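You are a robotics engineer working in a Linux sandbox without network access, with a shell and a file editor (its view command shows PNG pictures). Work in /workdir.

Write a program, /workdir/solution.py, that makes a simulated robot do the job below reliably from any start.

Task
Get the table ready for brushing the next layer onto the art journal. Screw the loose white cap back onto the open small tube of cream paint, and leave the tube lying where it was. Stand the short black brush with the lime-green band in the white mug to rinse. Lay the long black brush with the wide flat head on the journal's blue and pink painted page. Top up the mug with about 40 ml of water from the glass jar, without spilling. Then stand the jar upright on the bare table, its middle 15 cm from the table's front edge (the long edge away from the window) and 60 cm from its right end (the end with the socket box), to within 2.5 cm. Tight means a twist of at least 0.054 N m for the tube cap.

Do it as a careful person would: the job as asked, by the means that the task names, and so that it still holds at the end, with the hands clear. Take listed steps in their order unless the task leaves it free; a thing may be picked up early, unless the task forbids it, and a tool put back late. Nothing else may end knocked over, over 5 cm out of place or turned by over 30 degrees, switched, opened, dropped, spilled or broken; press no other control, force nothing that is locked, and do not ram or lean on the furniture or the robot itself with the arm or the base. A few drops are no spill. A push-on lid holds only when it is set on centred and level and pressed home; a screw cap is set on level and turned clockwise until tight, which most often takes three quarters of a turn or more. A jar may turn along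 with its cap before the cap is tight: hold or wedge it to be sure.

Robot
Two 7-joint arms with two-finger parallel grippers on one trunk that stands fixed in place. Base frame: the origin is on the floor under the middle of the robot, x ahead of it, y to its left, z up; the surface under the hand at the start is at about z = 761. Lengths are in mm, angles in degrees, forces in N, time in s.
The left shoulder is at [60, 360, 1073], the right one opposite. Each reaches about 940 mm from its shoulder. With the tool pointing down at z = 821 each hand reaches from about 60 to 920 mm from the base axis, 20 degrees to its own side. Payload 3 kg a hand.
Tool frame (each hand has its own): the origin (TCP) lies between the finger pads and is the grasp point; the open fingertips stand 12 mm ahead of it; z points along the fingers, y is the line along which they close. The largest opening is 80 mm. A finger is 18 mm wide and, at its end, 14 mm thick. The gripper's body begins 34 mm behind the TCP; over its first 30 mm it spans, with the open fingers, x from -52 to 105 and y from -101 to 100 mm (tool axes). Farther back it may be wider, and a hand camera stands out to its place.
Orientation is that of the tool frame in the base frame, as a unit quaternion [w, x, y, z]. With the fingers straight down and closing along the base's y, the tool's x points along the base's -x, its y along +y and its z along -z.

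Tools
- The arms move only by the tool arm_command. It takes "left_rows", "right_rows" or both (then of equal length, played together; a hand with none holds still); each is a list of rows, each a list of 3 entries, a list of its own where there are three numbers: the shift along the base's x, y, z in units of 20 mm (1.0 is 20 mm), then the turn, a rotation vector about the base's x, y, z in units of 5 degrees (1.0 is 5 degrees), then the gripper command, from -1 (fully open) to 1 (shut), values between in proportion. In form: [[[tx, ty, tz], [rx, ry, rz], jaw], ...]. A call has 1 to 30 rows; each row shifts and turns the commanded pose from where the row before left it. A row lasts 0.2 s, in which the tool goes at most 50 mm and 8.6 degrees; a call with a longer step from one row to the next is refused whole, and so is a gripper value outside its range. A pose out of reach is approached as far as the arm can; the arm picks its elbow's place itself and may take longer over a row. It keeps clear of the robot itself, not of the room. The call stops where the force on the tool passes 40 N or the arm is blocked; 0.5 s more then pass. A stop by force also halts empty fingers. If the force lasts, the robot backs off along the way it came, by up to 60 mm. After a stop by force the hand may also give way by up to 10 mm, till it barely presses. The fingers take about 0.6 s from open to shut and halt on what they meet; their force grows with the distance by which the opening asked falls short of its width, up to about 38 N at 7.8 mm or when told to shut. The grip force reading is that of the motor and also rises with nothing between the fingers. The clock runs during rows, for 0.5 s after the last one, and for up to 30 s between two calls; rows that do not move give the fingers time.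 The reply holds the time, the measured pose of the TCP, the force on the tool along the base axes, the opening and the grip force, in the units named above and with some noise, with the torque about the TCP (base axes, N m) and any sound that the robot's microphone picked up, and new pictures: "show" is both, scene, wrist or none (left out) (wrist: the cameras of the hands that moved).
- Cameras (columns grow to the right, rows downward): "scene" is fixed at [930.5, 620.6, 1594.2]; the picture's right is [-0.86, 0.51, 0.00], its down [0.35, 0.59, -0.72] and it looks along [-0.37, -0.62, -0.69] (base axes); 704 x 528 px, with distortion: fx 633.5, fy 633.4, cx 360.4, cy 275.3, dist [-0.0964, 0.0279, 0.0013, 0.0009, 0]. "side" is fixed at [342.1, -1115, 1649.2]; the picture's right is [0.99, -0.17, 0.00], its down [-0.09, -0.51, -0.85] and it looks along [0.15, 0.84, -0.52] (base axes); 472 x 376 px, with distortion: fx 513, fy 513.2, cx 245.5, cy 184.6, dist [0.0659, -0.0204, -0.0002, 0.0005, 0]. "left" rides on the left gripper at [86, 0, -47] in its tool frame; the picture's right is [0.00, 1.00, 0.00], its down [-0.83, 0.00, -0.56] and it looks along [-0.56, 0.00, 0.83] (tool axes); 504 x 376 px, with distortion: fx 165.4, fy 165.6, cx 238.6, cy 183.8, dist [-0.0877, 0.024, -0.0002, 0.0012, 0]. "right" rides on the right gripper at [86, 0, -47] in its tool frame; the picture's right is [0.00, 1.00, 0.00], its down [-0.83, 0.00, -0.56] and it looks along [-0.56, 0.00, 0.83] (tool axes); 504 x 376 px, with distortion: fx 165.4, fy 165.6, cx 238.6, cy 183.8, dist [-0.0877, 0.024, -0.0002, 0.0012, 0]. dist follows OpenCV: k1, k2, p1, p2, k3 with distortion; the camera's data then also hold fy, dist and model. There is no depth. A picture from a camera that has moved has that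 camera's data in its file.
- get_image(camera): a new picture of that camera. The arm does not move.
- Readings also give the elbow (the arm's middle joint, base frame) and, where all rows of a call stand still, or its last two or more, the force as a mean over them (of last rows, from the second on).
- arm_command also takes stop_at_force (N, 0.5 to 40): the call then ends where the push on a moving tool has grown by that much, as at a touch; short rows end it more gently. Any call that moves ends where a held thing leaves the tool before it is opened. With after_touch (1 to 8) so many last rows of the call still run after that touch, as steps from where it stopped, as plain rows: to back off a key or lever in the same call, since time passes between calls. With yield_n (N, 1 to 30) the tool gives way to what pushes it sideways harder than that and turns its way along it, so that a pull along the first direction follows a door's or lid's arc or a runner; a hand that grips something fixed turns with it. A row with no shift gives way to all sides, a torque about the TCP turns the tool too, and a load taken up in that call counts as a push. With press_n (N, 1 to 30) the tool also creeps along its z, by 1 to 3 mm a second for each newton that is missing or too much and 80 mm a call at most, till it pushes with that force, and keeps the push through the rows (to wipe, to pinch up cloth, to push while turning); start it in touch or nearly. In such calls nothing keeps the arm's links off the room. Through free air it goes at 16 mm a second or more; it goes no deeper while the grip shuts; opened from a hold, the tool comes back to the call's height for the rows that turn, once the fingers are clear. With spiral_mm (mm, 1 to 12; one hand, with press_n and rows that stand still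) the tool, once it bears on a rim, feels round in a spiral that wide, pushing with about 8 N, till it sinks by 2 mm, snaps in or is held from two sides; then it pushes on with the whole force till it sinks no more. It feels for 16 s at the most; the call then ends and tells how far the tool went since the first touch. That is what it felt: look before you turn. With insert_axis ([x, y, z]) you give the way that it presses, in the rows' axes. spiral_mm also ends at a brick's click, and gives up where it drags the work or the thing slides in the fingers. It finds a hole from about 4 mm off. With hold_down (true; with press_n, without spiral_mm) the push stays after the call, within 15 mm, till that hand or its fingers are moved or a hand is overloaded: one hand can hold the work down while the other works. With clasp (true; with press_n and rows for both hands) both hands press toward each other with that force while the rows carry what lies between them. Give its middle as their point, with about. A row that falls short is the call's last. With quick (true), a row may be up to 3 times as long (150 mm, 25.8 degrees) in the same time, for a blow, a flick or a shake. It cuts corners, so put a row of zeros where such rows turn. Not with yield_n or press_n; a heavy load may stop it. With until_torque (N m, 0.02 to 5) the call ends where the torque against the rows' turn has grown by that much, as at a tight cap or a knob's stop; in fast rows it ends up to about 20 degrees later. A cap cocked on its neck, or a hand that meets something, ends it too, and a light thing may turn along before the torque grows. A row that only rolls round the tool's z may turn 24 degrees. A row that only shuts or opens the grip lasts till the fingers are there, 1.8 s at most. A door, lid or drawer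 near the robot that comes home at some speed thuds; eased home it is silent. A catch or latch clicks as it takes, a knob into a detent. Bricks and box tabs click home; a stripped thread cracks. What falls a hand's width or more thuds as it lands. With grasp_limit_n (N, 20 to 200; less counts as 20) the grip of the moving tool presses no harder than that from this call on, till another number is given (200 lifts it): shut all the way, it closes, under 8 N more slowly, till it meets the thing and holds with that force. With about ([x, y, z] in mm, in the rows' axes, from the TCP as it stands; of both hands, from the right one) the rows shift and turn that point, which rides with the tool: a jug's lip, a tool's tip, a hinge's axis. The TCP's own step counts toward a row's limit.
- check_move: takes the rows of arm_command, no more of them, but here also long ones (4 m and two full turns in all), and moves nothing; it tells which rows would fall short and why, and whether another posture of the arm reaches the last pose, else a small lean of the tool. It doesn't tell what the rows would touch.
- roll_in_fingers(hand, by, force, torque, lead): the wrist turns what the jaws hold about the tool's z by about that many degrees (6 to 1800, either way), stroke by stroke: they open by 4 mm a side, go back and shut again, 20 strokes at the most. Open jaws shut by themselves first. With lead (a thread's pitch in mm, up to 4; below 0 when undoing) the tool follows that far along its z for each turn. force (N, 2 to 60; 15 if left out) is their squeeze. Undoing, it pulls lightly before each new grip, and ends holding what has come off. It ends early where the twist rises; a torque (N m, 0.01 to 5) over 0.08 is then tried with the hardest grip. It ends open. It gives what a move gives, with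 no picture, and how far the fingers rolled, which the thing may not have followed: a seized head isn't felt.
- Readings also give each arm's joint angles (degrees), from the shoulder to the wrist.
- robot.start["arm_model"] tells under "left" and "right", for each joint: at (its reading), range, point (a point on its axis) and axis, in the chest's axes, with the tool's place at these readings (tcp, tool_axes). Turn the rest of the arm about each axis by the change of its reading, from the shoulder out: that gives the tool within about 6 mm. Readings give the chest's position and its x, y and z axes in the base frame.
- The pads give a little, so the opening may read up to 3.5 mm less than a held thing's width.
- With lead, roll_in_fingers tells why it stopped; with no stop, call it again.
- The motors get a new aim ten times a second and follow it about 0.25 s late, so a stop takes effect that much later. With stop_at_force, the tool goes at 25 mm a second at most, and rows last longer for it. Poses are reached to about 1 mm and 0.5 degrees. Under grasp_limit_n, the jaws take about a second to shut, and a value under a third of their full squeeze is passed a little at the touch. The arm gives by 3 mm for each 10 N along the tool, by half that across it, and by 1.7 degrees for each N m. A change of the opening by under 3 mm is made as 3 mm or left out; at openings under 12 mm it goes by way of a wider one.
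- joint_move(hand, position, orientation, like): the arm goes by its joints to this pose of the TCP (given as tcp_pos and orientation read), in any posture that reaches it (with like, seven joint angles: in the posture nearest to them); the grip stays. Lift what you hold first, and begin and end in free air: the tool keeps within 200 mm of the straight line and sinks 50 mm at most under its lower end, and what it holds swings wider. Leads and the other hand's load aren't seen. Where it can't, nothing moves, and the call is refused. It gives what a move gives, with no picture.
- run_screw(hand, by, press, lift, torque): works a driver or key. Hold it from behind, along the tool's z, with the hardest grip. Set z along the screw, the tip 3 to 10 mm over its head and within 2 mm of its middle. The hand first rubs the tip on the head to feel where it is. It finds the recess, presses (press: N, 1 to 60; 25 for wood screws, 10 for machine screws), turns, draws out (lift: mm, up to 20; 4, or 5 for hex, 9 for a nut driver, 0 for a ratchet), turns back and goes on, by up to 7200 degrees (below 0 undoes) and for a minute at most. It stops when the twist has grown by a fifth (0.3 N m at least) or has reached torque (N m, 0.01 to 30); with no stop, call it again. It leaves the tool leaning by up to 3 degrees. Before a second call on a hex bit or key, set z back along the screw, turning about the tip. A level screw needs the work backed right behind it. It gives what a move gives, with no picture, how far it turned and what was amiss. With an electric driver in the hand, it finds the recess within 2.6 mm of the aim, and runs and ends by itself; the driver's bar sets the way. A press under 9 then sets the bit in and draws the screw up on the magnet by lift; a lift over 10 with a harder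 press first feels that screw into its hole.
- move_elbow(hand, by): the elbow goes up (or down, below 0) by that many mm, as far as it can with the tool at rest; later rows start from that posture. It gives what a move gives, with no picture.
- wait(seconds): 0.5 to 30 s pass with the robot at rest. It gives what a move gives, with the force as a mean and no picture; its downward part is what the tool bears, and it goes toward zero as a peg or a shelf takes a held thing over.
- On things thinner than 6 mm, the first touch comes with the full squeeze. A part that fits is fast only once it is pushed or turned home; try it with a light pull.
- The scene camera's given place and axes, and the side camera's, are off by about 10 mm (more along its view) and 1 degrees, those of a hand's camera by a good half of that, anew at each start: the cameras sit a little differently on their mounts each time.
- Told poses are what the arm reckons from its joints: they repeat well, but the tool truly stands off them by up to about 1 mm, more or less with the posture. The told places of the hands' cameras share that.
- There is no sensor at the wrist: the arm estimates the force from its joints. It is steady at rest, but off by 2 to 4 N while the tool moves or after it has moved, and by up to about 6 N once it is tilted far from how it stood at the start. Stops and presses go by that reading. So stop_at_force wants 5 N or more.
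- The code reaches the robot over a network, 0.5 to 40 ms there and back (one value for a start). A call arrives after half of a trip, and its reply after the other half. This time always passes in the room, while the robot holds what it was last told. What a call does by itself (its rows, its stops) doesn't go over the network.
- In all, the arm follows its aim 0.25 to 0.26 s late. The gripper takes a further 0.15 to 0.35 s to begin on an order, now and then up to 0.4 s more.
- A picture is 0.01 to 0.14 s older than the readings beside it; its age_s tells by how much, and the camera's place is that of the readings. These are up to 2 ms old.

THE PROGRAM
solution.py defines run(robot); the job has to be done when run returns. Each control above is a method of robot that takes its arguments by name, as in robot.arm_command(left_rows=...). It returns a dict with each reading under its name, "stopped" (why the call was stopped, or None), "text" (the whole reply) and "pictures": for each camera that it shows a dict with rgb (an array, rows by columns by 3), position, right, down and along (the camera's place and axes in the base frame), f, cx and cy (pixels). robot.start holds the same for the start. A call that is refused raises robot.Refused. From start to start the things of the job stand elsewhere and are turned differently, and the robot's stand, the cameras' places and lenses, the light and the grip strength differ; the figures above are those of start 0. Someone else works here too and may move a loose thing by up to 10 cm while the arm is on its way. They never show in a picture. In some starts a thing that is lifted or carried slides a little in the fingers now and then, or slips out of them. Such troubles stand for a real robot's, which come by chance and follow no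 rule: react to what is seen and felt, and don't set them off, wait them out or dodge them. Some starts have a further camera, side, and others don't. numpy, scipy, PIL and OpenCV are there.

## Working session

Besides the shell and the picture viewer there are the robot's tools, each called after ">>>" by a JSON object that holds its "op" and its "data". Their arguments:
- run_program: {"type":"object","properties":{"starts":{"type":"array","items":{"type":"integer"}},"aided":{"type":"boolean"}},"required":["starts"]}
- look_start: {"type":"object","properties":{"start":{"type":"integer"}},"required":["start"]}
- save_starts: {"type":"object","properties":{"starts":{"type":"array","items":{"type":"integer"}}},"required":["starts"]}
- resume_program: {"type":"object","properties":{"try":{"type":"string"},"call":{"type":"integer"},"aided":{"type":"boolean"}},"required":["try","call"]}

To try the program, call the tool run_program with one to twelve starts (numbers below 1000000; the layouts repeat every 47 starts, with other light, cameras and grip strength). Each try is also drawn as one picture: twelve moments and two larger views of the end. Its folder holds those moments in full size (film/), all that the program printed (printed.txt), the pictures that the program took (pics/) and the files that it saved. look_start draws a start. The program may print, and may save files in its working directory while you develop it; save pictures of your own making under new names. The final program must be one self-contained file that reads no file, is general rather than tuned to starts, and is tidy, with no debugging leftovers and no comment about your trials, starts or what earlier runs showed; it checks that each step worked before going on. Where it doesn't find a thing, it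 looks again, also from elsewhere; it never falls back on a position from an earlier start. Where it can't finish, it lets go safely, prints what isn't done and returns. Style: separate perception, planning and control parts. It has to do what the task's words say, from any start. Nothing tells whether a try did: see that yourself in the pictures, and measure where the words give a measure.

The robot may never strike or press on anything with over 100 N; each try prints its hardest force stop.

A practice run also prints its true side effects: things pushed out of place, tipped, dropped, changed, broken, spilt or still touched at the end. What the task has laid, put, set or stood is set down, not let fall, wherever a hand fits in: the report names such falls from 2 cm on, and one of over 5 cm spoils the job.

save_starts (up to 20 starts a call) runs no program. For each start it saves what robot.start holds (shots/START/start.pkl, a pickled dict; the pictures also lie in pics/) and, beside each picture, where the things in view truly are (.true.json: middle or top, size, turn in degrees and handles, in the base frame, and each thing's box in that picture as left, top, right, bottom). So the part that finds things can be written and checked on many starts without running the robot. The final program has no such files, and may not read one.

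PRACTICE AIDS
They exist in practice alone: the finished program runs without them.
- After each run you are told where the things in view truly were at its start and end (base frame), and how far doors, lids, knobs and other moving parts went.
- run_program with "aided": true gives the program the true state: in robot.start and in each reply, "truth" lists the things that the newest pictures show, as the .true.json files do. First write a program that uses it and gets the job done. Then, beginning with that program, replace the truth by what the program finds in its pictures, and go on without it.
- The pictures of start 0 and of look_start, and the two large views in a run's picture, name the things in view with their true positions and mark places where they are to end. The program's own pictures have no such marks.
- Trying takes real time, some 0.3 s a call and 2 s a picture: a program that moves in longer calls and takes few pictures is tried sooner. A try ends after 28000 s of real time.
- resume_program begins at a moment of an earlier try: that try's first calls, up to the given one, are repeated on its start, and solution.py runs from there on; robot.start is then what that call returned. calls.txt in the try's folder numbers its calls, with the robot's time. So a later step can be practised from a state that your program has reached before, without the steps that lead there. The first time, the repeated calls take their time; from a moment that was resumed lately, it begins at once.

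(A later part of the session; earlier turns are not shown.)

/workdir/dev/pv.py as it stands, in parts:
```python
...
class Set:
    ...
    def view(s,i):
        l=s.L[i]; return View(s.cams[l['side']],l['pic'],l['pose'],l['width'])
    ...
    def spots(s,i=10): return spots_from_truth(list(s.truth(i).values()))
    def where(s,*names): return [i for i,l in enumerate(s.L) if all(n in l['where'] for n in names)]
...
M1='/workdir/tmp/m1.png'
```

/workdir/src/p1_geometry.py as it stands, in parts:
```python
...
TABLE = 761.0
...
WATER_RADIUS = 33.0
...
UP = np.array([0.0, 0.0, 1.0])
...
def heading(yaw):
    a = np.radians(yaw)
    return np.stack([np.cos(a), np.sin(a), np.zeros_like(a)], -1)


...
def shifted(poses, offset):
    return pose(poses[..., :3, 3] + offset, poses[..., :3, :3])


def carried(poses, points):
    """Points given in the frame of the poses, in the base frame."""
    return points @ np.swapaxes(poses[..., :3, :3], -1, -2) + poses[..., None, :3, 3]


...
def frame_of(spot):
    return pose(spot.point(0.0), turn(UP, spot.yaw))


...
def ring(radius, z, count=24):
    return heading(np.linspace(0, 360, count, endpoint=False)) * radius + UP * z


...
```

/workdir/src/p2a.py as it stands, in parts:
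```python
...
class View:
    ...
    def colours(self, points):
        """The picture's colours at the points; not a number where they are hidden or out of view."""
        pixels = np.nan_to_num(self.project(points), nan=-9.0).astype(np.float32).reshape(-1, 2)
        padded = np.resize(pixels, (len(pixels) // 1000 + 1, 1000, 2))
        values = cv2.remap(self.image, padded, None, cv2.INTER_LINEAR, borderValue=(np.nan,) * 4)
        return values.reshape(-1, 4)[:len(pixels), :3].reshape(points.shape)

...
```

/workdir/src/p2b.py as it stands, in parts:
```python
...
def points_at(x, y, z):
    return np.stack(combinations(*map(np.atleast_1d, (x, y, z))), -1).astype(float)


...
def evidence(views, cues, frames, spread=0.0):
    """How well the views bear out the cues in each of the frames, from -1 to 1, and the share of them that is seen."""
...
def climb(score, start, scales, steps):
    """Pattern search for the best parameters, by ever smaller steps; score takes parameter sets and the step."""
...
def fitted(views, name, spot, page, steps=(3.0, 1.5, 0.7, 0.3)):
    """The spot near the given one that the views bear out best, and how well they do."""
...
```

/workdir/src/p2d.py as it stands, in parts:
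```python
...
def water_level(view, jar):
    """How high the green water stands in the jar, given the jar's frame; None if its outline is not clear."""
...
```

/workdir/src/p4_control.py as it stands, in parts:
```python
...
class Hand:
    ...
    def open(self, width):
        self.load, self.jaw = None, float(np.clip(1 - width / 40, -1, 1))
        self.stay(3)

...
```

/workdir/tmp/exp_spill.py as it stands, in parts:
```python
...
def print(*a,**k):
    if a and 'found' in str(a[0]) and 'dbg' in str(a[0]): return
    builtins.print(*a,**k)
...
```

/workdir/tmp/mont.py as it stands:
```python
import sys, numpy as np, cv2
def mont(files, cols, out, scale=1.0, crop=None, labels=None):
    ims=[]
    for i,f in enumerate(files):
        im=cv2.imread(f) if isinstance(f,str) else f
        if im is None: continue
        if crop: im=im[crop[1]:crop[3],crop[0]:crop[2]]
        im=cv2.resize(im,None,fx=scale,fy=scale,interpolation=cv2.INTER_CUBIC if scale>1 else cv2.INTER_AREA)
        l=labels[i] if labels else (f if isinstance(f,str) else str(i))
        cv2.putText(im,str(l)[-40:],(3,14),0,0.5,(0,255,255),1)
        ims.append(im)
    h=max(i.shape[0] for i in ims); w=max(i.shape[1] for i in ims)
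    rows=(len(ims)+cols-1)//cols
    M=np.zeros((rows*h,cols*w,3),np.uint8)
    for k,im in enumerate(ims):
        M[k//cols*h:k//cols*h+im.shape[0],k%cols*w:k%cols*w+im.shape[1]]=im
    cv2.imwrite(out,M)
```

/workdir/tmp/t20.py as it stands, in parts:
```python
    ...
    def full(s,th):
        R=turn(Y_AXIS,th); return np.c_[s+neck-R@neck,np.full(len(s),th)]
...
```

View /workdir/tmp/m1.png

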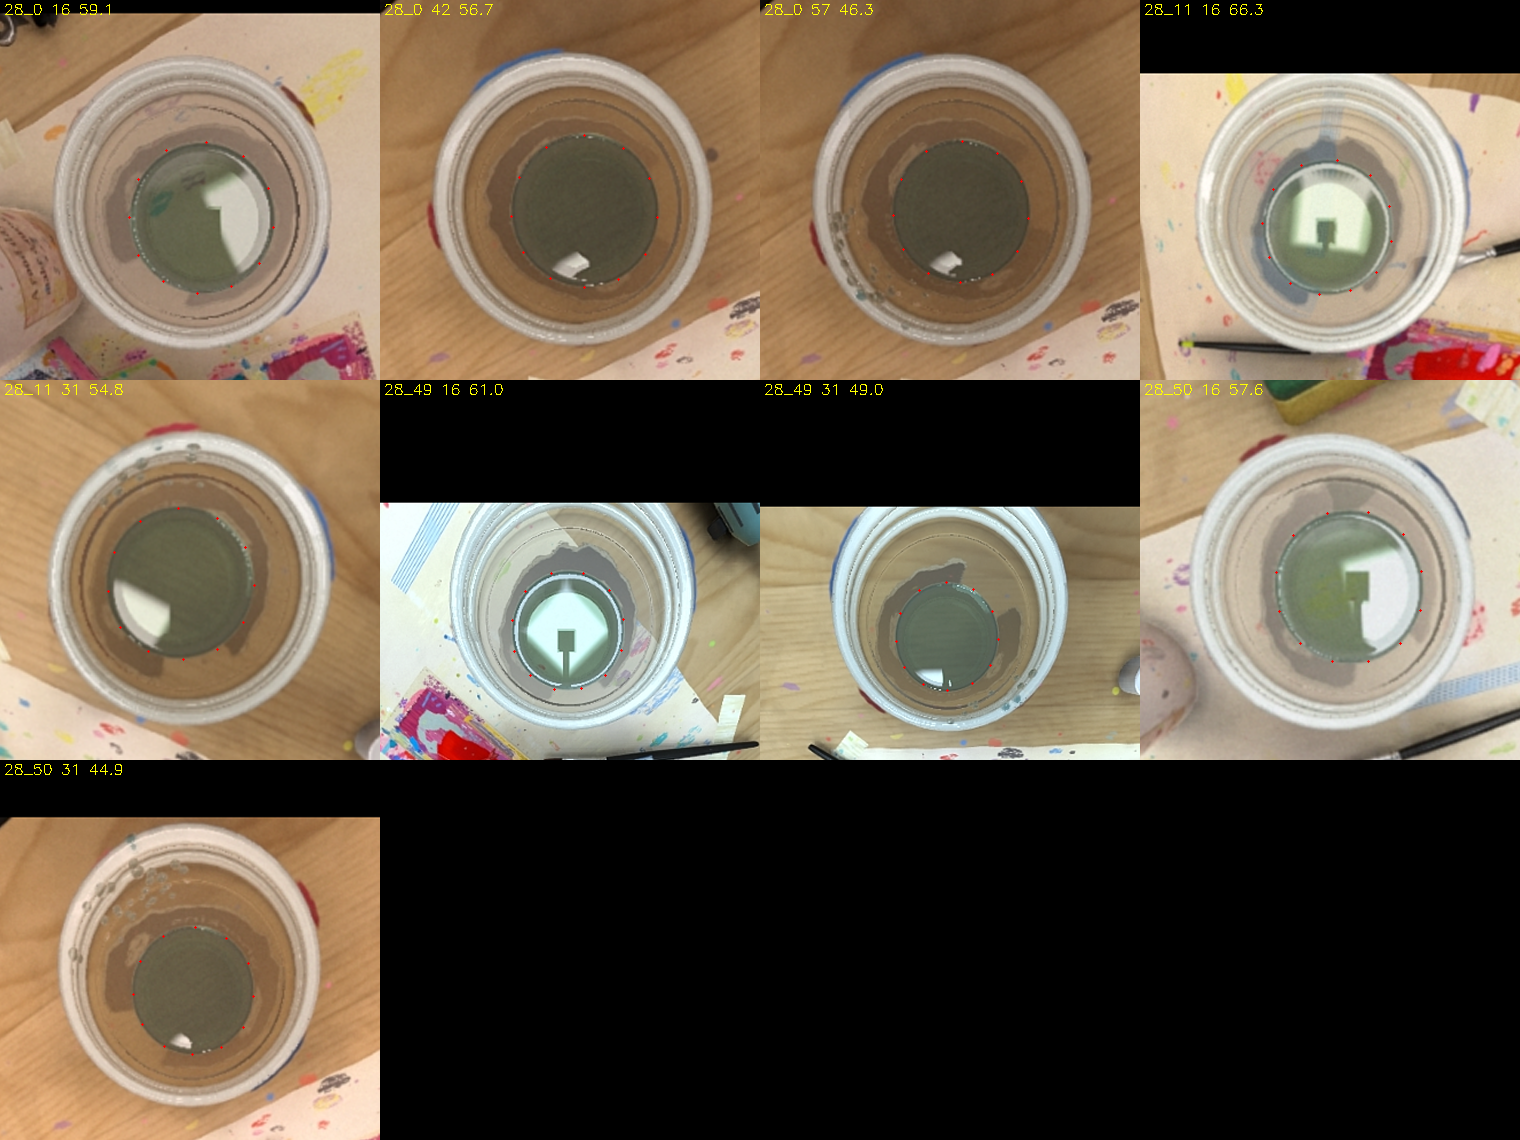

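```bash
cd /workdir; sed -n 1,159p src/p2a.py
```

```text
# ======================================================================================
# Perception
# ======================================================================================

WOOD_TINT, MUG_TINT = np.log([[1.22, 1.0, 0.72], [1.07, 1.0, 0.98]])


@dataclass
class Camera:
    """What is learnt about a hand's camera: its shift and turn on the mount, and its colour cast."""
    mount: np.ndarray = field(default_factory=lambda: np.zeros(6))
    cast: np.ndarray = field(default_factory=lambda: np.zeros(3, np.float32))


class View:
    """A picture from a hand's camera, as logarithms of brightness, with the geometry to read it at 3D points."""

    def __init__(self, camera, picture, tool, opening):
        self.camera, self.tool, self.opening = camera, tool, opening
        self.matrix = np.array([[picture["f"], 0, picture["cx"]], [0, picture["fy"], picture["cy"]], [0, 0, 1.0]])
        self.distortion = np.array(picture["dist"], float)
        axes = np.transpose([picture["right"], picture["down"], picture["along"]])
        self.told = pose(picture["position"], Rotation.from_matrix(axes).as_matrix())
        self.raw = np.log(picture["rgb"].astype(np.float32) + 12)
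        self.adjust()

    def place(self, mount):
        self.pose = self.told @ pose(mount[:3], rotation(mount[3:]))
        self.centre = self.pose[:3, 3]

    def adjust(self):
        """Applies what is known of the camera, and blanks out the gripper."""
        self.place(self.camera.mount)
        self.image = np.dstack([self.raw - self.camera.cast, np.zeros(self.raw.shape[:2], np.float32)]).astype(np.float32)
        self.image[:2] = self.image[-2:] = self.image[:, :2] = self.image[:, -2:] = np.nan
        for side in (-1, 1):
            pad, link = ([(x, side * (self.opening / 2 + y), z) for x in (-11, 11) for y, z in outline]
                         for outline in (((-1, 13), (15, 13), (-1, -12), (19, -12)), ((2, -10), (19, -10), (10, -36), (42, -36))))
            self.blank(carried(self.tool, np.array(pad)))
            self.blank(carried(self.tool, np.array(link)))
        self.image[int(self.project(carried(self.tool, np.array([[14.0, 0, -33]])))[0, 1]) - 8:] = np.nan

    def outline_mask(self, points, margin=0):
        mask = np.zeros(self.raw.shape[:2], np.uint8)
        pixels = self.project(points).reshape(-1, 2)
        pixels = pixels[np.isfinite(pixels[:, 0])]
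        if len(pixels) > 2:
            hull = cv2.convexHull(np.rint(pixels).astype(np.int32))
            cv2.fillConvexPoly(mask, hull, 1)
            cv2.polylines(mask, [hull], True, 1, 2 * margin + 1)
        return mask > 0

    def blank(self, points, margin=4):
        self.image[self.outline_mask(points, margin)] = np.nan

    def project(self, points):
        """Pixels of points in the base frame; not a number for points behind the camera or far aside."""
        local = (points - self.centre) @ self.pose[:3, :3]
        depth = np.where(local[..., 2] > 0.35 * np.hypot(local[..., 0], local[..., 1]), local[..., 2], np.nan)
        x, y = local[..., 0] / depth, local[..., 1] / depth
        k1, k2, p1, p2, k3 = self.distortion
        r2 = x * x + y * y
        radial = 1 + r2 * (k1 + r2 * (k2 + r2 * k3))
        bent = np.stack([x * radial + 2 * p1 * x * y + p2 * (r2 + 2 * x * x), y * radial + p1 * (r2 + 2 * y * y) + 2 * p2 * x * y], -1)
        return bent * self.matrix.diagonal()[:2] + self.matrix[:2, 2]

    def bearings(self, pixels):
        """Directions of the pixels in the camera's own frame."""
        flat = cv2.undistortPointsIter(np.asarray(pixels, float).reshape(-1, 1, 2), self.matrix, self.distortion, None, None, (3, 40, 1e-9))
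        return np.hstack([flat[:, 0], np.ones((len(flat), 1))])

    def on_plane(self, bearings, z):
        rays = bearings @ self.pose[:3, :3].T
        return self.centre + rays * ((z - self.centre[2]) / rays[:, 2])[:, None]

    def colours(self, points):
        """The picture's colours at the points; not a number where they are hidden or out of view."""
        pixels = np.nan_to_num(self.project(points), nan=-9.0).astype(np.float32).reshape(-1, 2)
        padded = np.resize(pixels, (len(pixels) // 1000 + 1, 1000, 2))
        values = cv2.remap(self.image, padded, None, cv2.INTER_LINEAR, borderValue=(np.nan,) * 4)
        return values.reshape(-1, 4)[:len(pixels), :3].reshape(points.shape)

    def sharpness(self, points):
        """Pixels for each mm of a level surface at the points, in the worse direction."""
        offset = self.centre - points
        return self.matrix[0, 0] * offset[..., 2] / (offset ** 2).sum(-1)


def blurred(image, sigma):
    """Gaussian blur that leaves out what is not a number."""
    known = np.isfinite(image)
    total, weight = (cv2.GaussianBlur(part.astype(np.float32), (0, 0), sigma) for part in (np.where(known, image, 0), known))
    return np.where(known, total / np.maximum(weight, 1e-6), np.nan)


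def texture(view, points):
    colours = view.colours(points)
    colours[view.sharpness(points) < 0.17] = np.nan
    return blurred(colours, 0.7) - blurred(colours, 5)


def peak_offset(before, peak, after):
    return (before - after) / (2 * (before - 2 * peak + after) - 1e-9)


def matched_patches(first, second, reach, half=9):
    """Cells of one top view, and where the same patches lie in another."""
    usable = cv2.erode((np.isfinite(first[..., 0]) & np.isfinite(second[..., 0])).astype(np.uint8), np.ones((2 * half + 5,) * 2),
                       borderValue=0)
    wide = half + reach
    first, second = np.nan_to_num(first), np.pad(np.nan_to_num(second), ((wide, wide), (wide, wide), (0, 0)))
    corners = cv2.goodFeaturesToTrack(first[..., 1].copy(), 90, 0.003, 12, mask=usable, blockSize=7) if usable.any() else None
    pairs = []
    for column, row in [] if corners is None else corners[:, 0].astype(int):
        fit = cv2.matchTemplate(second[row:row + 2 * wide + 1, column:column + 2 * wide + 1],
                                first[row - half:row + half + 1, column - half:column + half + 1], cv2.TM_CCOEFF_NORMED)
        i, j = np.unravel_index(fit.argmax(), fit.shape)
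        if fit[i, j] > 0.75 and 0 < i < 2 * reach and 0 < j < 2 * reach:
            pairs.append((row, column, row + i - reach + peak_offset(*fit[i - 1:i + 2, j]), column + j - reach + peak_offset(*fit[i, j - 1:j + 2])))
    return np.array(pairs).reshape(-1, 4)


def calibrate(views):
    """Finds how the cameras sit on their mounts, such that all views show the same table."""
    cameras = list({id(view.camera): view.camera for view in views}.values())
    slots = [6 * [id(camera) for camera in cameras].index(id(view.camera)) for view in views]
    grid = Grid(200, 1060, -700, 640, 1.6)
    state = np.concatenate([camera.mount for camera in cameras])
    doubt = np.array([6.0, 6, 6, 0.6, 0.6, 0.6] * len(cameras))

    def misfit(state):
        for view, slot in zip(views, slots):
            view.place(state[slot:slot + 6])
        gaps = [(a.on_plane(at_a, TABLE) - b.on_plane(at_b, TABLE))[:, :2].ravel() / grid.step for a, b, at_a, at_b in matches]
        return np.concatenate(gaps + [state / doubt])

    for reach, tolerance in ((17, 1.0), (5, 0.4)):
        tops, matches = [texture(view, grid.points(TABLE)) for view in views], []
        for (a, top_a), (b, top_b) in itertools.combinations(zip(views, tops), 2):
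            pairs = matched_patches(top_a, top_b, reach)
            if len(pairs) > 4:
                matches.append([a, b] + [view.bearings(view.project(np.c_[grid.place(*cells.T), np.full(len(cells), TABLE)]))
                                         for view, cells in ((a, pairs[:, :2]), (b, pairs[:, 2:]))])
        state = least_squares(misfit, state, loss="cauchy", f_scale=tolerance).x
        misfit(state)
    for view, slot in zip(views, slots):
        view.camera.mount = state[slot:slot + 6]
        view.adjust()


def balance_colours(views):
    """Sets each camera's colour cast so that the commonest colour near the robot, the wood, looks the same in all."""
    points = Grid(280, 460, -500, 500, 5.0).points(TABLE).reshape(-1, 3)
    for camera in {id(view.camera): view.camera for view in views}.values():
        colours = np.vstack([view.colours(points) for view in views if view.camera is camera])
        tints = colours[np.isfinite(colours[:, 0])] - colours[np.isfinite(colours[:, 0]), 1:2]
        camera.cast = (camera.cast + np.median(tints, 0) - WOOD_TINT).astype(np.float32)
    for view in views:
        view.adjust()
```

```bash
cd /workdir; grep -n "def jar_volume" -A75 src/p3_planning.py | head -130; cat runs/028_start0/printed.txt | cut -c1-200 | tail -20
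```

```text
704:def jar_volume(tilt, surface):
705-    """What the tilted jar holds below a level surface, given by its height over the middle of the base."""
706-    z = np.linspace(JAR_BORE[0][0], JAR_HEIGHT, 250)
707-    radius, tilt = np.interp(z, *np.transpose(JAR_BORE)), np.radians(max(tilt, 0.01))
708-    cut = ((z * np.cos(tilt) - surface) / np.sin(tilt) / radius).clip(-1, 1)
709-    return float((radius ** 2 * (np.arccos(cut) - cut * np.sqrt(1 - cut ** 2))).mean() * (z[-1] - z[0]) / 1000)
710-
711-
712-def brimful(tilt):
713-    """What the jar holds at this tilt with the water just at the lip."""
714-    return jar_volume(tilt, JAR_HEIGHT * np.cos(np.radians(tilt)) - JAR_BORE[-1][1] * np.sin(np.radians(tilt)))
715-
716-
717-def brim_tilt(volume):
718-    return brentq(lambda tilt: brimful(tilt) - np.clip(volume, 15, brimful(15)), 10, 100)
719-
720-
721-def poured(volume, tilts):
722-    """What runs out while the jar goes through the tilts, one in each row; the flow grows with the square of the excess."""
723-    left = volume
724-    for tilt in tilts:
725-        excess = max(0.0, left - brimful(tilt) - WEIR_HOLDS_BACK)
726-        left -= excess - excess / (1 + WEIR_RATE * excess)
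727-    return volume - left
728-
729-
730-def tilt_shortfall(volume, tilts, amount):
731-    """By how much the jar, giving way between the pads, has tipped less than the hand if only this amount ran out."""
732-    lags = np.arange(0, 5.01, 0.1)
733-    return next((lag for lag in lags if poured(volume, tilts - lag) <= amount), lags[-1])
734-
735-
736-def pouring_tilts(volume, amount):
737-    """The tilt to start from, then one for each row of a brisk pour; a slow trickle would run down the glass."""
738-    rising, brim = np.array([-10, -4.5, 2.5]), brim_tilt(volume)
739-    envelope = np.r_[rising, [10.5] * int(amount / 6 + 1.5), rising[::-1]]
740-    peaks = np.arange(3, 10.6, 0.1)
741-    return min((brim + envelope.clip(None, peak) for peak in peaks), key=lambda tilts: abs(poured(volume, tilts) - amount))
  dbg levels [59.3 58.9 59.1]
  dbg owed 40.0 188.4 0.0
  dbg pour right 37.7 [1.1 0.3 0.3]
trouble: the arm could not make the pour
  dbg levels [54.6 55.5 56.7]
  dbg owed 28.1 176.5 0.0
  dbg pour left 37.1 [-0.8  0.8  1.2]
  dbg levels [45.5 45.6 46.3]
  dbg owed -5.8 142.5 0.0
cpu 64
```

```bash
cd /workdir; cat > tmp/t31.py <<'EOF'
import sys; sys.path.insert(0,'/workdir/dev')
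from pv import *
warnings.simplefilter('ignore')
def plot(x,ys,cols,lo,hi,w=380,h=260):
    im=np.full((h,w,3),255,np.uint8)
    for g in np.arange(np.ceil(x[0]),x[-1],1.): 
        u=int((g-x[0])/(x[-1]-x[0])*w); cv2.line(im,(u,0),(u,h),(150,150,150) if g%5==0 else (230,230,230))
    for y,c in zip(ys,cols):
        p=np.c_[(x-x[0])/(x[-1]-x[0])*w,h-(y-lo)/(hi-lo)*h]; p=p[np.isfinite(p[:,1])]
        cv2.polylines(im,[np.rint(p*8).astype(np.int32)],False,c,1,cv2.LINE_AA,3)
    return im
if __name__=='__main__' or 1:
  ims=[];lab=[]
  for r in sys.argv[1:]:
    S=Set(r)
    idx=[i for i in S.where('water_in_jar') if 'close_in' not in S.L[i]['where']]
    for i in idx[2::3]:
      v=S.view(i); sp=S.spots(i)['jar']
      jar=fitted([v],'jar',sp,None)[0]; J=shifted(frame_of(jar),UP*TABLE); z=water_level(v,J)
      R=np.arange(26,40.01,.1); a=np.arange(0,360,2.)
      best=None
      for dx in np.arange(-2,2.1,.25):
        for dy in np.arange(-2,2.1,.25):
          P=carried(J,heading(a)[:,None]*R[None,:,None]+z*UP+[dx,dy,0]); c=v.colours(P); g=np.nanmean(c[...,1]-c[...,0],0); s=np.nanmax(g[:-10]-g[10:])
          if best is None or s>best[0]: best=(s,dx,dy,c)
      c=np.nanmedian(np.exp(best[3])-12,0)
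      ims+=[plot(R,list(c.T)+[100+3*(c[:,1]-c[:,0])],[(0,0,255),(0,160,0),(255,0,0),(0,0,0)],0,200)]; lab+=[f'{r} {i} {z:.1f} {best[1]} {best[2]}']
  mont(ims,4,M1,1,None,lab)
EOF
python tmp/t31.py 28_0 28_11 28_49 28_50 28_53 28_55
```

```text
(no output)
```

View /workdir/tmp/m1.png

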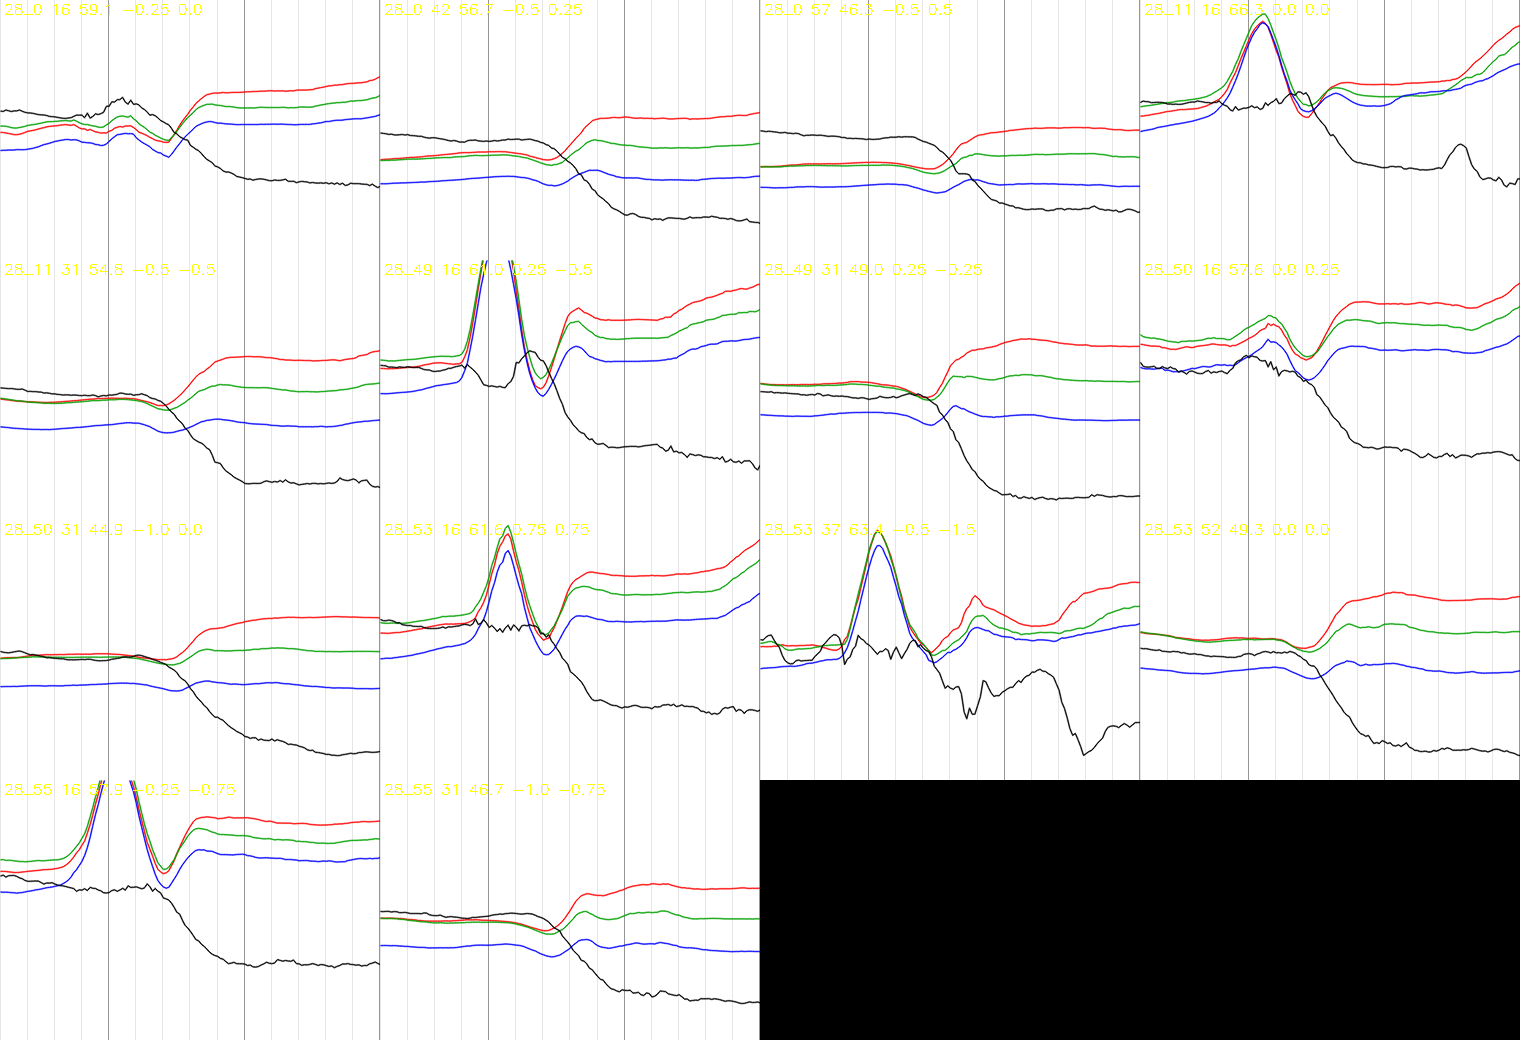

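```bash
cd /workdir; grep -n "def glass_ring_cues" -B32 -A22 src/p2b.py; grep -n "^def evidence" -A48 src/p2b.py
```

```text
57-
58-def handle_cue(eye, along, radii, height, gap):
59-    radii = np.interp(along, *radii)
60-    return flanks(eye, points_at(along, 0, height), radii, radii, DARK, gap, 2.0)
61-
62-
63-def lime_band_cues(eye, gap, stop, height=4.5):
64-    """The short brush's handle, from its end up to the stop."""
65-    band = points_at([-80, -77, -74], 0, height)
66-    return [handle_cue(eye, np.linspace(-66, stop, 12), ([-87, 15, 42], [2.8, 4.6, 4.2]), height, gap),
67-            Cue(band, band + X_AXIS * 17, LIME), border(points_at(-70.5, 0, height + 1.5), X_AXIS, LIME, gap, 0.3)]
68-
69-
70-def short_brush_cues(eye, gap):
71-    return lime_band_cues(eye, gap, 38) + [border(points_at(42, [-1, 1], 7), X_AXIS, DARK, gap, 0.5),
72-                                           Cue(points_at(83, [-2, 2], 5), points_at(60, [-1, 1], 6), PINK, 0.5)]
73-
74-
75-def long_brush_cues(eye, gap):
76-    along = np.r_[np.linspace(-110, -2, 12), 34, 41, 48]
77-    head = points_at(109, [-6, -2, 2, 6], 7)
78-    return [handle_cue(eye, along, ([-115, -10, 53], [3, 5.8, 5]), 6, gap),
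79-            border(points_at([-115, 53], 0, 8), np.outer([-1, 1], X_AXIS), DARK, gap, 0.7),
80-            Cue(np.vstack([head, head]), np.vstack([head - X_AXIS * 16, head + X_AXIS * 17]), DARK)]
81-
82-
83-def mug_cues(eye, gap):
84-    outward = ring(1, 0, 40)
85-    return [Cue(ring(MUG_BORE - gap, MUG_HEIGHT, 40), ring(MUG_BORE + min(gap, 2), MUG_HEIGHT, 40), DARK, 2.0),
86-            Cue(outward * 26 + UP * MUG_HEIGHT, ring(MUG_BORE + 2, MUG_HEIGHT, 40), DARK)]
87-
88-
89:def glass_ring_cues(eye, gap):
90-    """The bright rings of the jar's rim and thread."""
91-    cues = []
92-    for radius, z, thickness in JAR_RINGS:
93-        centres = ring(radius, z, 32)
94-        outward = unit(np.cross(np.cross(UP, centres), centres - eye))
95-        more, less = (np.concatenate([centres + outward * offset, centres - outward * offset], -2)
96-                      for offset in (max(thickness - gap, 0), thickness + gap))
97-        cues.append(Cue(more, less, GLASS, 1.5 if z == JAR_RINGS[0][1] else 0.5))
98-    return cues
99-
100-
101-def jar_cues(eye, gap):
102-    radii = np.full(6, JAR_RADIUS)
103-    base = turn(UP, yaw_of(eye[..., 0, :]))[..., None, :, :] @ heading(np.linspace(-60, 60, 12))[..., None]
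104-    from_aside = np.clip(np.mean(np.hypot(eye[..., 0], eye[..., 1]) / eye[..., 2]) / 0.3, 0.1, 1)
105-    return [flanks(eye, points_at(0, 0, np.linspace(12, 48, 6)), radii, radii, DARK * 2, gap, from_aside),
106-            border(base[..., 0] * JAR_RADIUS + UP * 5, base[..., 0], DARK * 2, gap, 0.6 * from_aside)] + glass_ring_cues(eye, gap)
107-
108-
109-def page_cues(eye, gap):
110-    along, top = np.linspace(-95, 95, 20), PAGE_HEIGHT
111-    sides, ends = points_at(along, [-PAGE_WIDTH / 2, PAGE_WIDTH / 2], top), points_at([-PAGE_LENGTH / 2, PAGE_LENGTH / 2], np.linspace(-70, 70, 15), top)
153:def evidence(views, cues, frames, spread=0.0):
154-    """How well the views bear out the cues in each of the frames, from -1 to 1, and the share of them that is seen."""
155-    total = weight = seen = 0.0
156-    for view in views:
157-        eye = carried(np.linalg.inv(frames), view.centre[None])
158-        pixel = float(np.linalg.norm(eye, axis=-1).mean()) / view.matrix[0, 0]
159-        parts = cues(eye, max(spread, 1.1 * pixel))
160-        pairs = [np.stack(np.broadcast_arrays(carried(frames, cue.more), carried(frames, cue.less))) for cue in parts]
161-        more, less = view.colours(np.concatenate(pairs, -2))
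162-        counts = [pair.shape[-2] for pair in pairs]
163-        support = np.tanh(((more - less) * np.repeat([cue.tone for cue in parts], counts, 0)).sum(-1))
164-        shares = np.isfinite(support) * np.repeat([cue.weight / count for cue, count in zip(parts, counts)], counts)
165-        total = total + (np.nan_to_num(support) * shares).sum(-1) / pixel ** 2
166-        weight = weight + shares.sum(-1) / pixel ** 2
167-        seen = np.maximum(seen, shares.sum(-1) / sum(cue.weight for cue in parts))
168-    return total / np.maximum(weight, 1e-9) * np.minimum(1, seen / 0.4), seen
169-
170-
171-def climb(score, start, scales, steps):
172-    """Pattern search for the best parameters, by ever smaller steps; score takes parameter sets and the step."""
173-    best = np.array(start, float)
174-    moves = np.stack(combinations(*[[0.0, -scale, scale] if scale else [0.0] for scale in scales]), -1)
175-    for step in steps:
176-        for _ in range(4):
177-            choice = int(np.argmax(score(best + moves * step, step)))
178-            best = best + moves[choice] * step
179-            if not choice:
180-                break
181-    return best
182-
183-
184-def top_view(views, grid, z, tone):
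185-    """The tone that most views show on a level plane, each view taken against its own surroundings."""
186-    points = grid.points(z)
187-    layers = np.array([np.where(view.sharpness(points) > 0.14, view.colours(points) @ tone, np.nan) for view in views], np.float32)
188-    coarse = [blurred(layer[::6, ::6], 10 / grid.step) for layer in layers]
189-    layers -= [cv2.resize(np.nan_to_num(layer, nan=np.nan_to_num(layer).sum() / max(np.isfinite(layer).sum(), 1)), grid.shape[::-1])
190-               for layer in coarse]
191-    return median_of(layers)
192-
193-
194-def median_of(layers):
195-    """The median along the first axis, leaving out what is not a number."""
196-    ordered, count = np.sort(layers, 0), np.isfinite(layers).sum(0)[None]
197-    return sum(np.take_along_axis(ordered, index.clip(0), 0)[0] for index in ((count - 1) // 2, count // 2)) / 2
198-
199-
200-def likely_spots(views, looks, grid, floor, count):
201-    """The places and turns at which the thing's patch stands out most in the top view."""
```

```bash
cd /workdir; cat > tmp/t32.py <<'EOF'
import sys; sys.path.insert(0,'/workdir/dev')
from pv import *
warnings.simplefilter('ignore')
exec(open('/workdir/tmp/t31.py').read().split("if __name__")[0].split("warnings.simplefilter('ignore')")[1])
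ims=[];lab=[]
for r in sys.argv[1:]:
    S=Set(r)
    idx=[i for i in S.where('water_in_jar') if 'close_in' not in S.L[i]['where']]
    for i in idx[2::3]:
      v=S.view(i); sp=S.spots(i)['jar']
      jar=fitted([v],'jar',sp,None)[0]; J=shifted(frame_of(jar),UP*TABLE)
      sc=lambda s,spread: evidence([v],glass_ring_cues,shifted(J,s),spread)[0]
      b=climb(sc,np.zeros(3),[1,1,1],(1,.5,.25,.12))
      J=shifted(J,b)
      R=np.arange(21,35.01,.05); a=np.arange(0,360,2.)
      c=v.colours(carried(J,heading(a)[:,None]*R[None,:,None]+126.6*UP))
      c=np.nanmedian(np.exp(c)-12,0)
      ims+=[plot(R,list(c.T),[(0,0,255),(0,160,0),(255,0,0),(0,0,0)],50,255)]; lab+=[f'{r} {i} {b}']
      print(r,i,S.L[i]['side'],b)
mont(ims,4,M1,1,None,lab)
EOF
python tmp/t32.py 28_0 28_11 28_49 28_50 28_53 28_55
```

```text
28_0 16 left [-0.37 -0.25  1.12]
28_0 42 left [0.   0.13 0.13]
28_0 57 left [0.12 0.13 0.38]
28_11 16 right [ 0.5  -0.37  0.75]
28_11 31 left [ 0.   -0.25  0.13]
28_49 16 left [-0.13  0.    0.  ]
28_49 31 left [0.38 0.   0.51]
28_50 16 right [-0.25  0.13  1.12]
28_50 31 left [ 0.12 -0.12 -0.12]
28_53 16 left [0.62 0.5  1.24]
28_53 37 left [-0.25 -2.13  3.37]
28_53 52 left [0.13 0.   0.5 ]
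28_55 16 right [-0.12 -0.14  2.23]
28_55 31 left [-0.12 -0.12  0.12]
```

View /workdir/tmp/m1.png

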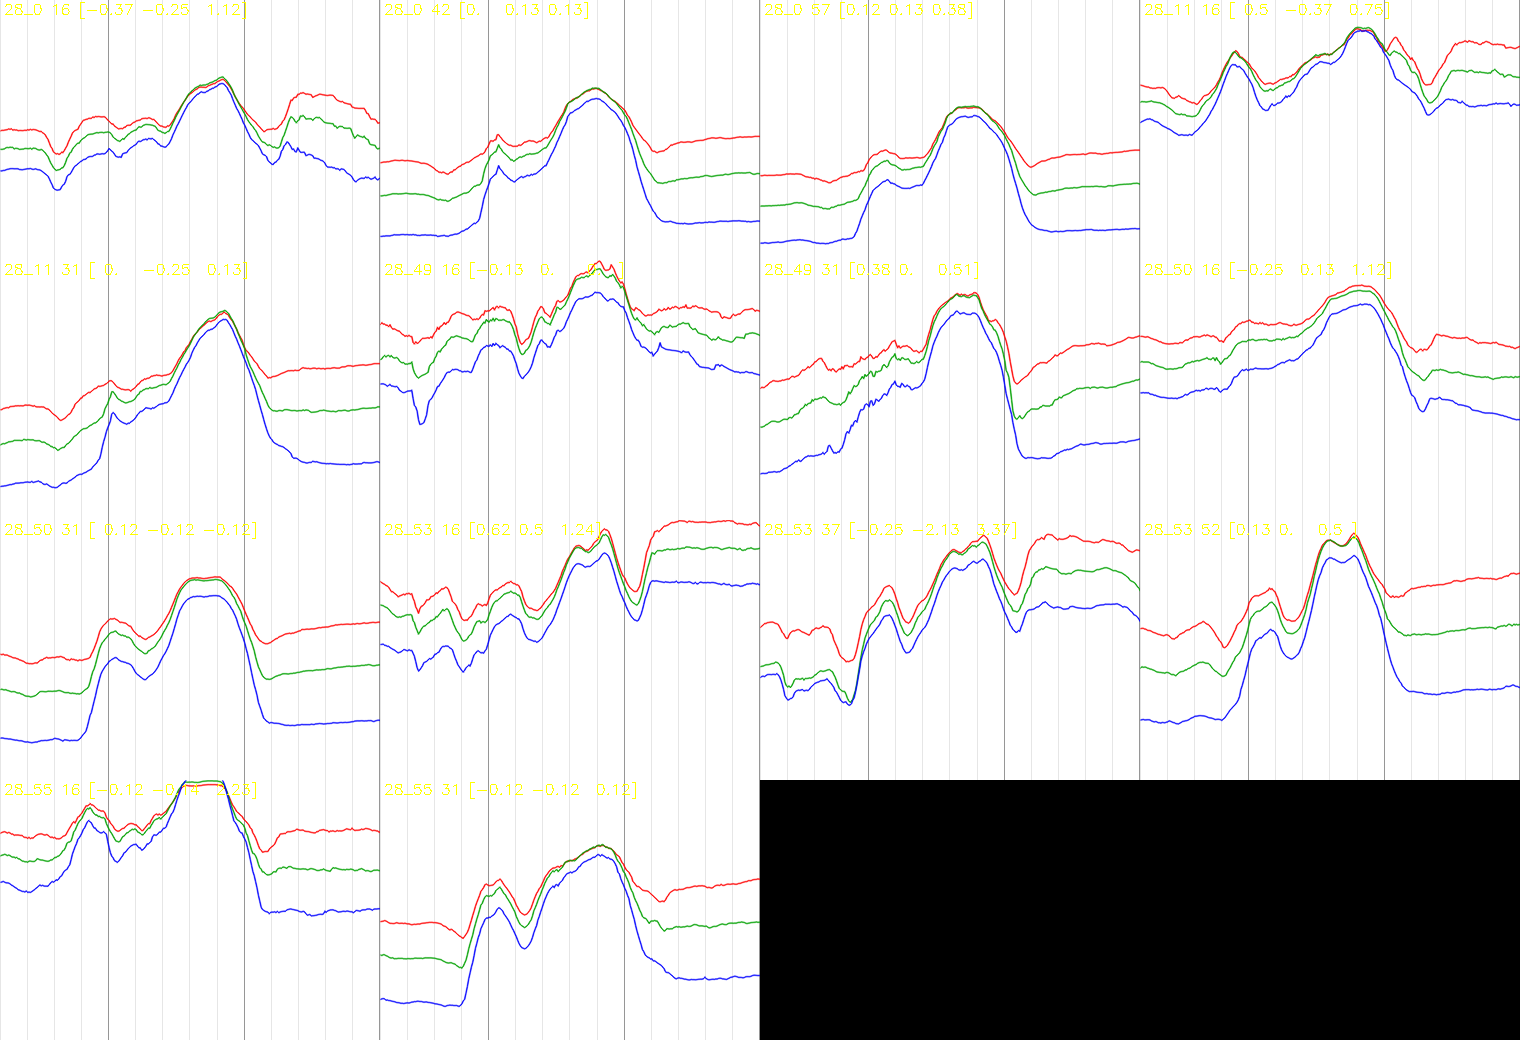

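```bash
cd /workdir; sed -n 1,22p src/p2b.py; cat > tmp/t33.py <<'EOF'
import sys; sys.path.insert(0,'/workdir/dev')
from pv import *
warnings.simplefilter('ignore')
def refine(v,J,z,tone,gp,gain):
    out=ring(1,0,90)
    def sc(s,_=None):
        edge=J[:3,3]+s[:,None]+out*WATER_RADIUS
        gap=gp*np.linalg.norm(edge-v.centre,axis=-1,keepdims=True)/v.matrix[0,0]
        d=(v.colours(edge+out*gap)-v.colours(edge-out*gap))@tone
        return np.nanmean(np.tanh(gain*d),1)
    s=points_at([-1,-.5,0,.5,1],[-1,-.5,0,.5,1],z+np.arange(-4,4.1,.5))
    b=climb(sc,s[sc(s).argmax()],[.5,.5,1],(.4,.2,.1)); return b[2],sc(b[None])[0]
for r in ['28_0','28_11','28_49','28_50','28_53','28_55']:
    S=Set(r)
    idx=[i for i in S.where('water_in_jar') if 'close_in' not in S.L[i]['where']]
    rows=[]
    for i in idx:
      v=S.view(i); sp=S.spots(i)['jar']
      jar=fitted([v],'jar',sp,None)[0]; J=shifted(frame_of(jar),UP*TABLE)
      sc=lambda s,spread: evidence([v],glass_ring_cues,shifted(J,s),spread)[0]
      b=climb(sc,np.zeros(3),[1,1,1],(1,.5,.25,.12))
      J=shifted(J,b); z=water_level(v,J)
      if z is None: rows.append([np.nan]*7); continue
      L=np.array([.3,.6,.1]); Rr=np.array([1.,0,0])
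      rows.append([b[2],z,*refine(v,J,z,L,.6,5),refine(v,J,z,Rr,.6,5)[0],refine(v,J,z,Rr,1,3)[0],refine(v,J,z,L,.4,10)[0]])
    rows=np.array(rows).reshape(-1,3,7)
    for k,x in enumerate(rows): print(r,k,' | '.join(' '.join('%5.1f'%u if j!=3 else '%.2f'%u for u in x[:,j]) for j in range(7)))
    m=np.nanmean(rows,1); print('    diff',-np.diff(m,axis=0)[:,[1,2,4,5,6]].ravel()*3.42)
EOF
python tmp/t33.py
```

```text
# ---- how the things look. A tone weighs the three colours so that the expected contrast comes to about 1.

DARK, PALE, GLASS, YELLOW = np.array([[-0.45, -0.45, 0], [-1.4, 0, 2.8], [-3.0, 0, 5], [1.0, 3, -4]])
GREEN, LIME, PINK, BLUE, VIOLET, TAN = np.array([[-6.0, 6, 0], [-0.5, 2, -1.5], [2.0, -4, 2], [-2.5, 0, 2.5], [0, -4, 4.0], [-3.0, 8, -5]])
X_AXIS, Y_AXIS = np.eye(3)[:2]


@dataclass
class Cue:
    """Pairs of points in a thing's frame. The first of each pair shows more of the tone than the second."""
    more: np.ndarray
    less: np.ndarray
    tone: np.ndarray
    weight: float = 1.0


def points_at(x, y, z):
    return np.stack(combinations(*map(np.atleast_1d, (x, y, z))), -1).astype(float)


28_0 0   0.1  -0.2   1.1 |  59.1  59.0  57.9 |  58.7  58.4  56.8 | 0.75 0.77 0.73 |  58.8  58.4  56.8 |  59.1  58.8  57.3 |  59.0  58.5  56.7
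28_0 1   1.6   0.6   0.1 |  53.4  55.0  56.5 |  55.4  55.9  56.7 | 0.75 0.74 0.64 |  55.4  55.9  56.3 |  56.0  56.4  56.6 |  55.1  56.0  56.7
28_0 2   1.8   1.4   0.4 |  43.6  44.2  46.0 |  45.4  45.7  46.4 | 0.69 0.65 0.62 |  45.8  45.5  46.6 |  46.0  46.1  46.7 |  45.3  45.3  46.4
    diff [12.65  6.73  7.3   7.07  7.3  35.45 34.77 33.86 34.43 35.11]
28_11 0  -0.4   1.4   0.8 |  67.8  65.4  65.9 |  66.5  64.4  64.3 | 0.48 0.42 0.41 |  66.5  64.4  64.5 |  67.3  64.9  64.9 |  66.5  64.1  64.2
28_11 1   0.9   1.1   0.1 |  52.3  53.0  54.7 |  52.0  53.2  53.8 | 0.54 0.54 0.47 |  52.1  53.3  53.8 |  52.7  52.6  53.6 |  52.3  53.0  53.6
    diff [44.57 41.27 41.27 43.55 40.93]
28_49 0   0.4  -0.1   0.0 |  61.8  61.3  61.0 |  59.0  59.1  59.1 | 0.88 0.86 0.85 |  58.9  59.1  59.1 |  59.9  59.9  59.6 |  58.7  59.0  59.0
28_49 1   0.5   0.2   0.5 |  47.1  47.9  48.6 |  48.5  48.4  48.0 | 0.58 0.60 0.58 |  48.5  48.3  48.2 |  48.0  48.5  47.9 |  48.4  48.2  48.0
    diff [46.17 36.82 36.59 39.9  36.59]
28_50 0   0.1   0.1   1.1 |  58.2  58.1  56.5 |  57.7  57.3  55.8 | 0.65 0.66 0.65 |  57.6  57.1  55.8 |  58.8  57.7  56.4 |  57.6  57.2  55.7
28_50 1  -0.6   0.0  -0.1 |  44.6  44.5  45.1 |  45.9  45.2  45.0 | 0.62 0.61 0.58 |  45.5  45.1  45.2 |  46.1  45.3  45.2 |  45.3  45.1  45.0
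    diff [44.   39.56 39.56 41.38 40.01]
28_53 0  -0.1  -1.0   1.2 |  62.9  62.7  60.3 |  60.9  61.3  58.9 | 0.80 0.80 0.79 |  60.8  61.3  58.9 |  61.9  62.1  59.6 |  60.4  61.2  58.8
28_53 1   2.4   1.9   3.4 |  60.7  61.0  59.5 |  60.8  60.7  58.8 | 0.67 0.67 0.66 |  60.8  60.9  58.8 |  61.9  61.7  59.5 |  60.5  60.6  58.4
28_53 2   1.4  -1.6   0.5 |  47.3  50.5  48.8 |  46.9  50.1  47.7 | 0.63 0.57 0.57 |  46.9  50.4  47.8 |  47.2  49.9  47.8 |  46.5  50.0  47.4
    diff [ 5.36  0.91  0.57  0.57  1.03 39.44 40.58 40.36 43.55 40.58]
28_55 0   0.4   1.6   2.2 |  57.9  56.3  55.7 |  57.2  55.3  54.1 | 0.68 0.66 0.64 |  57.2  55.3  54.1 |  58.1  56.1  54.8 |  56.9  55.2  53.9
28_55 1   0.0  -0.1   0.1 |  46.0  46.2  46.5 |  46.3  46.9  46.0 | 0.59 0.58 0.54 |  46.4  46.9  45.9 |  45.7  46.4  45.7 |  46.3  47.0  46.1
    diff [35.57 31.24 31.24 35.57 30.32]
```

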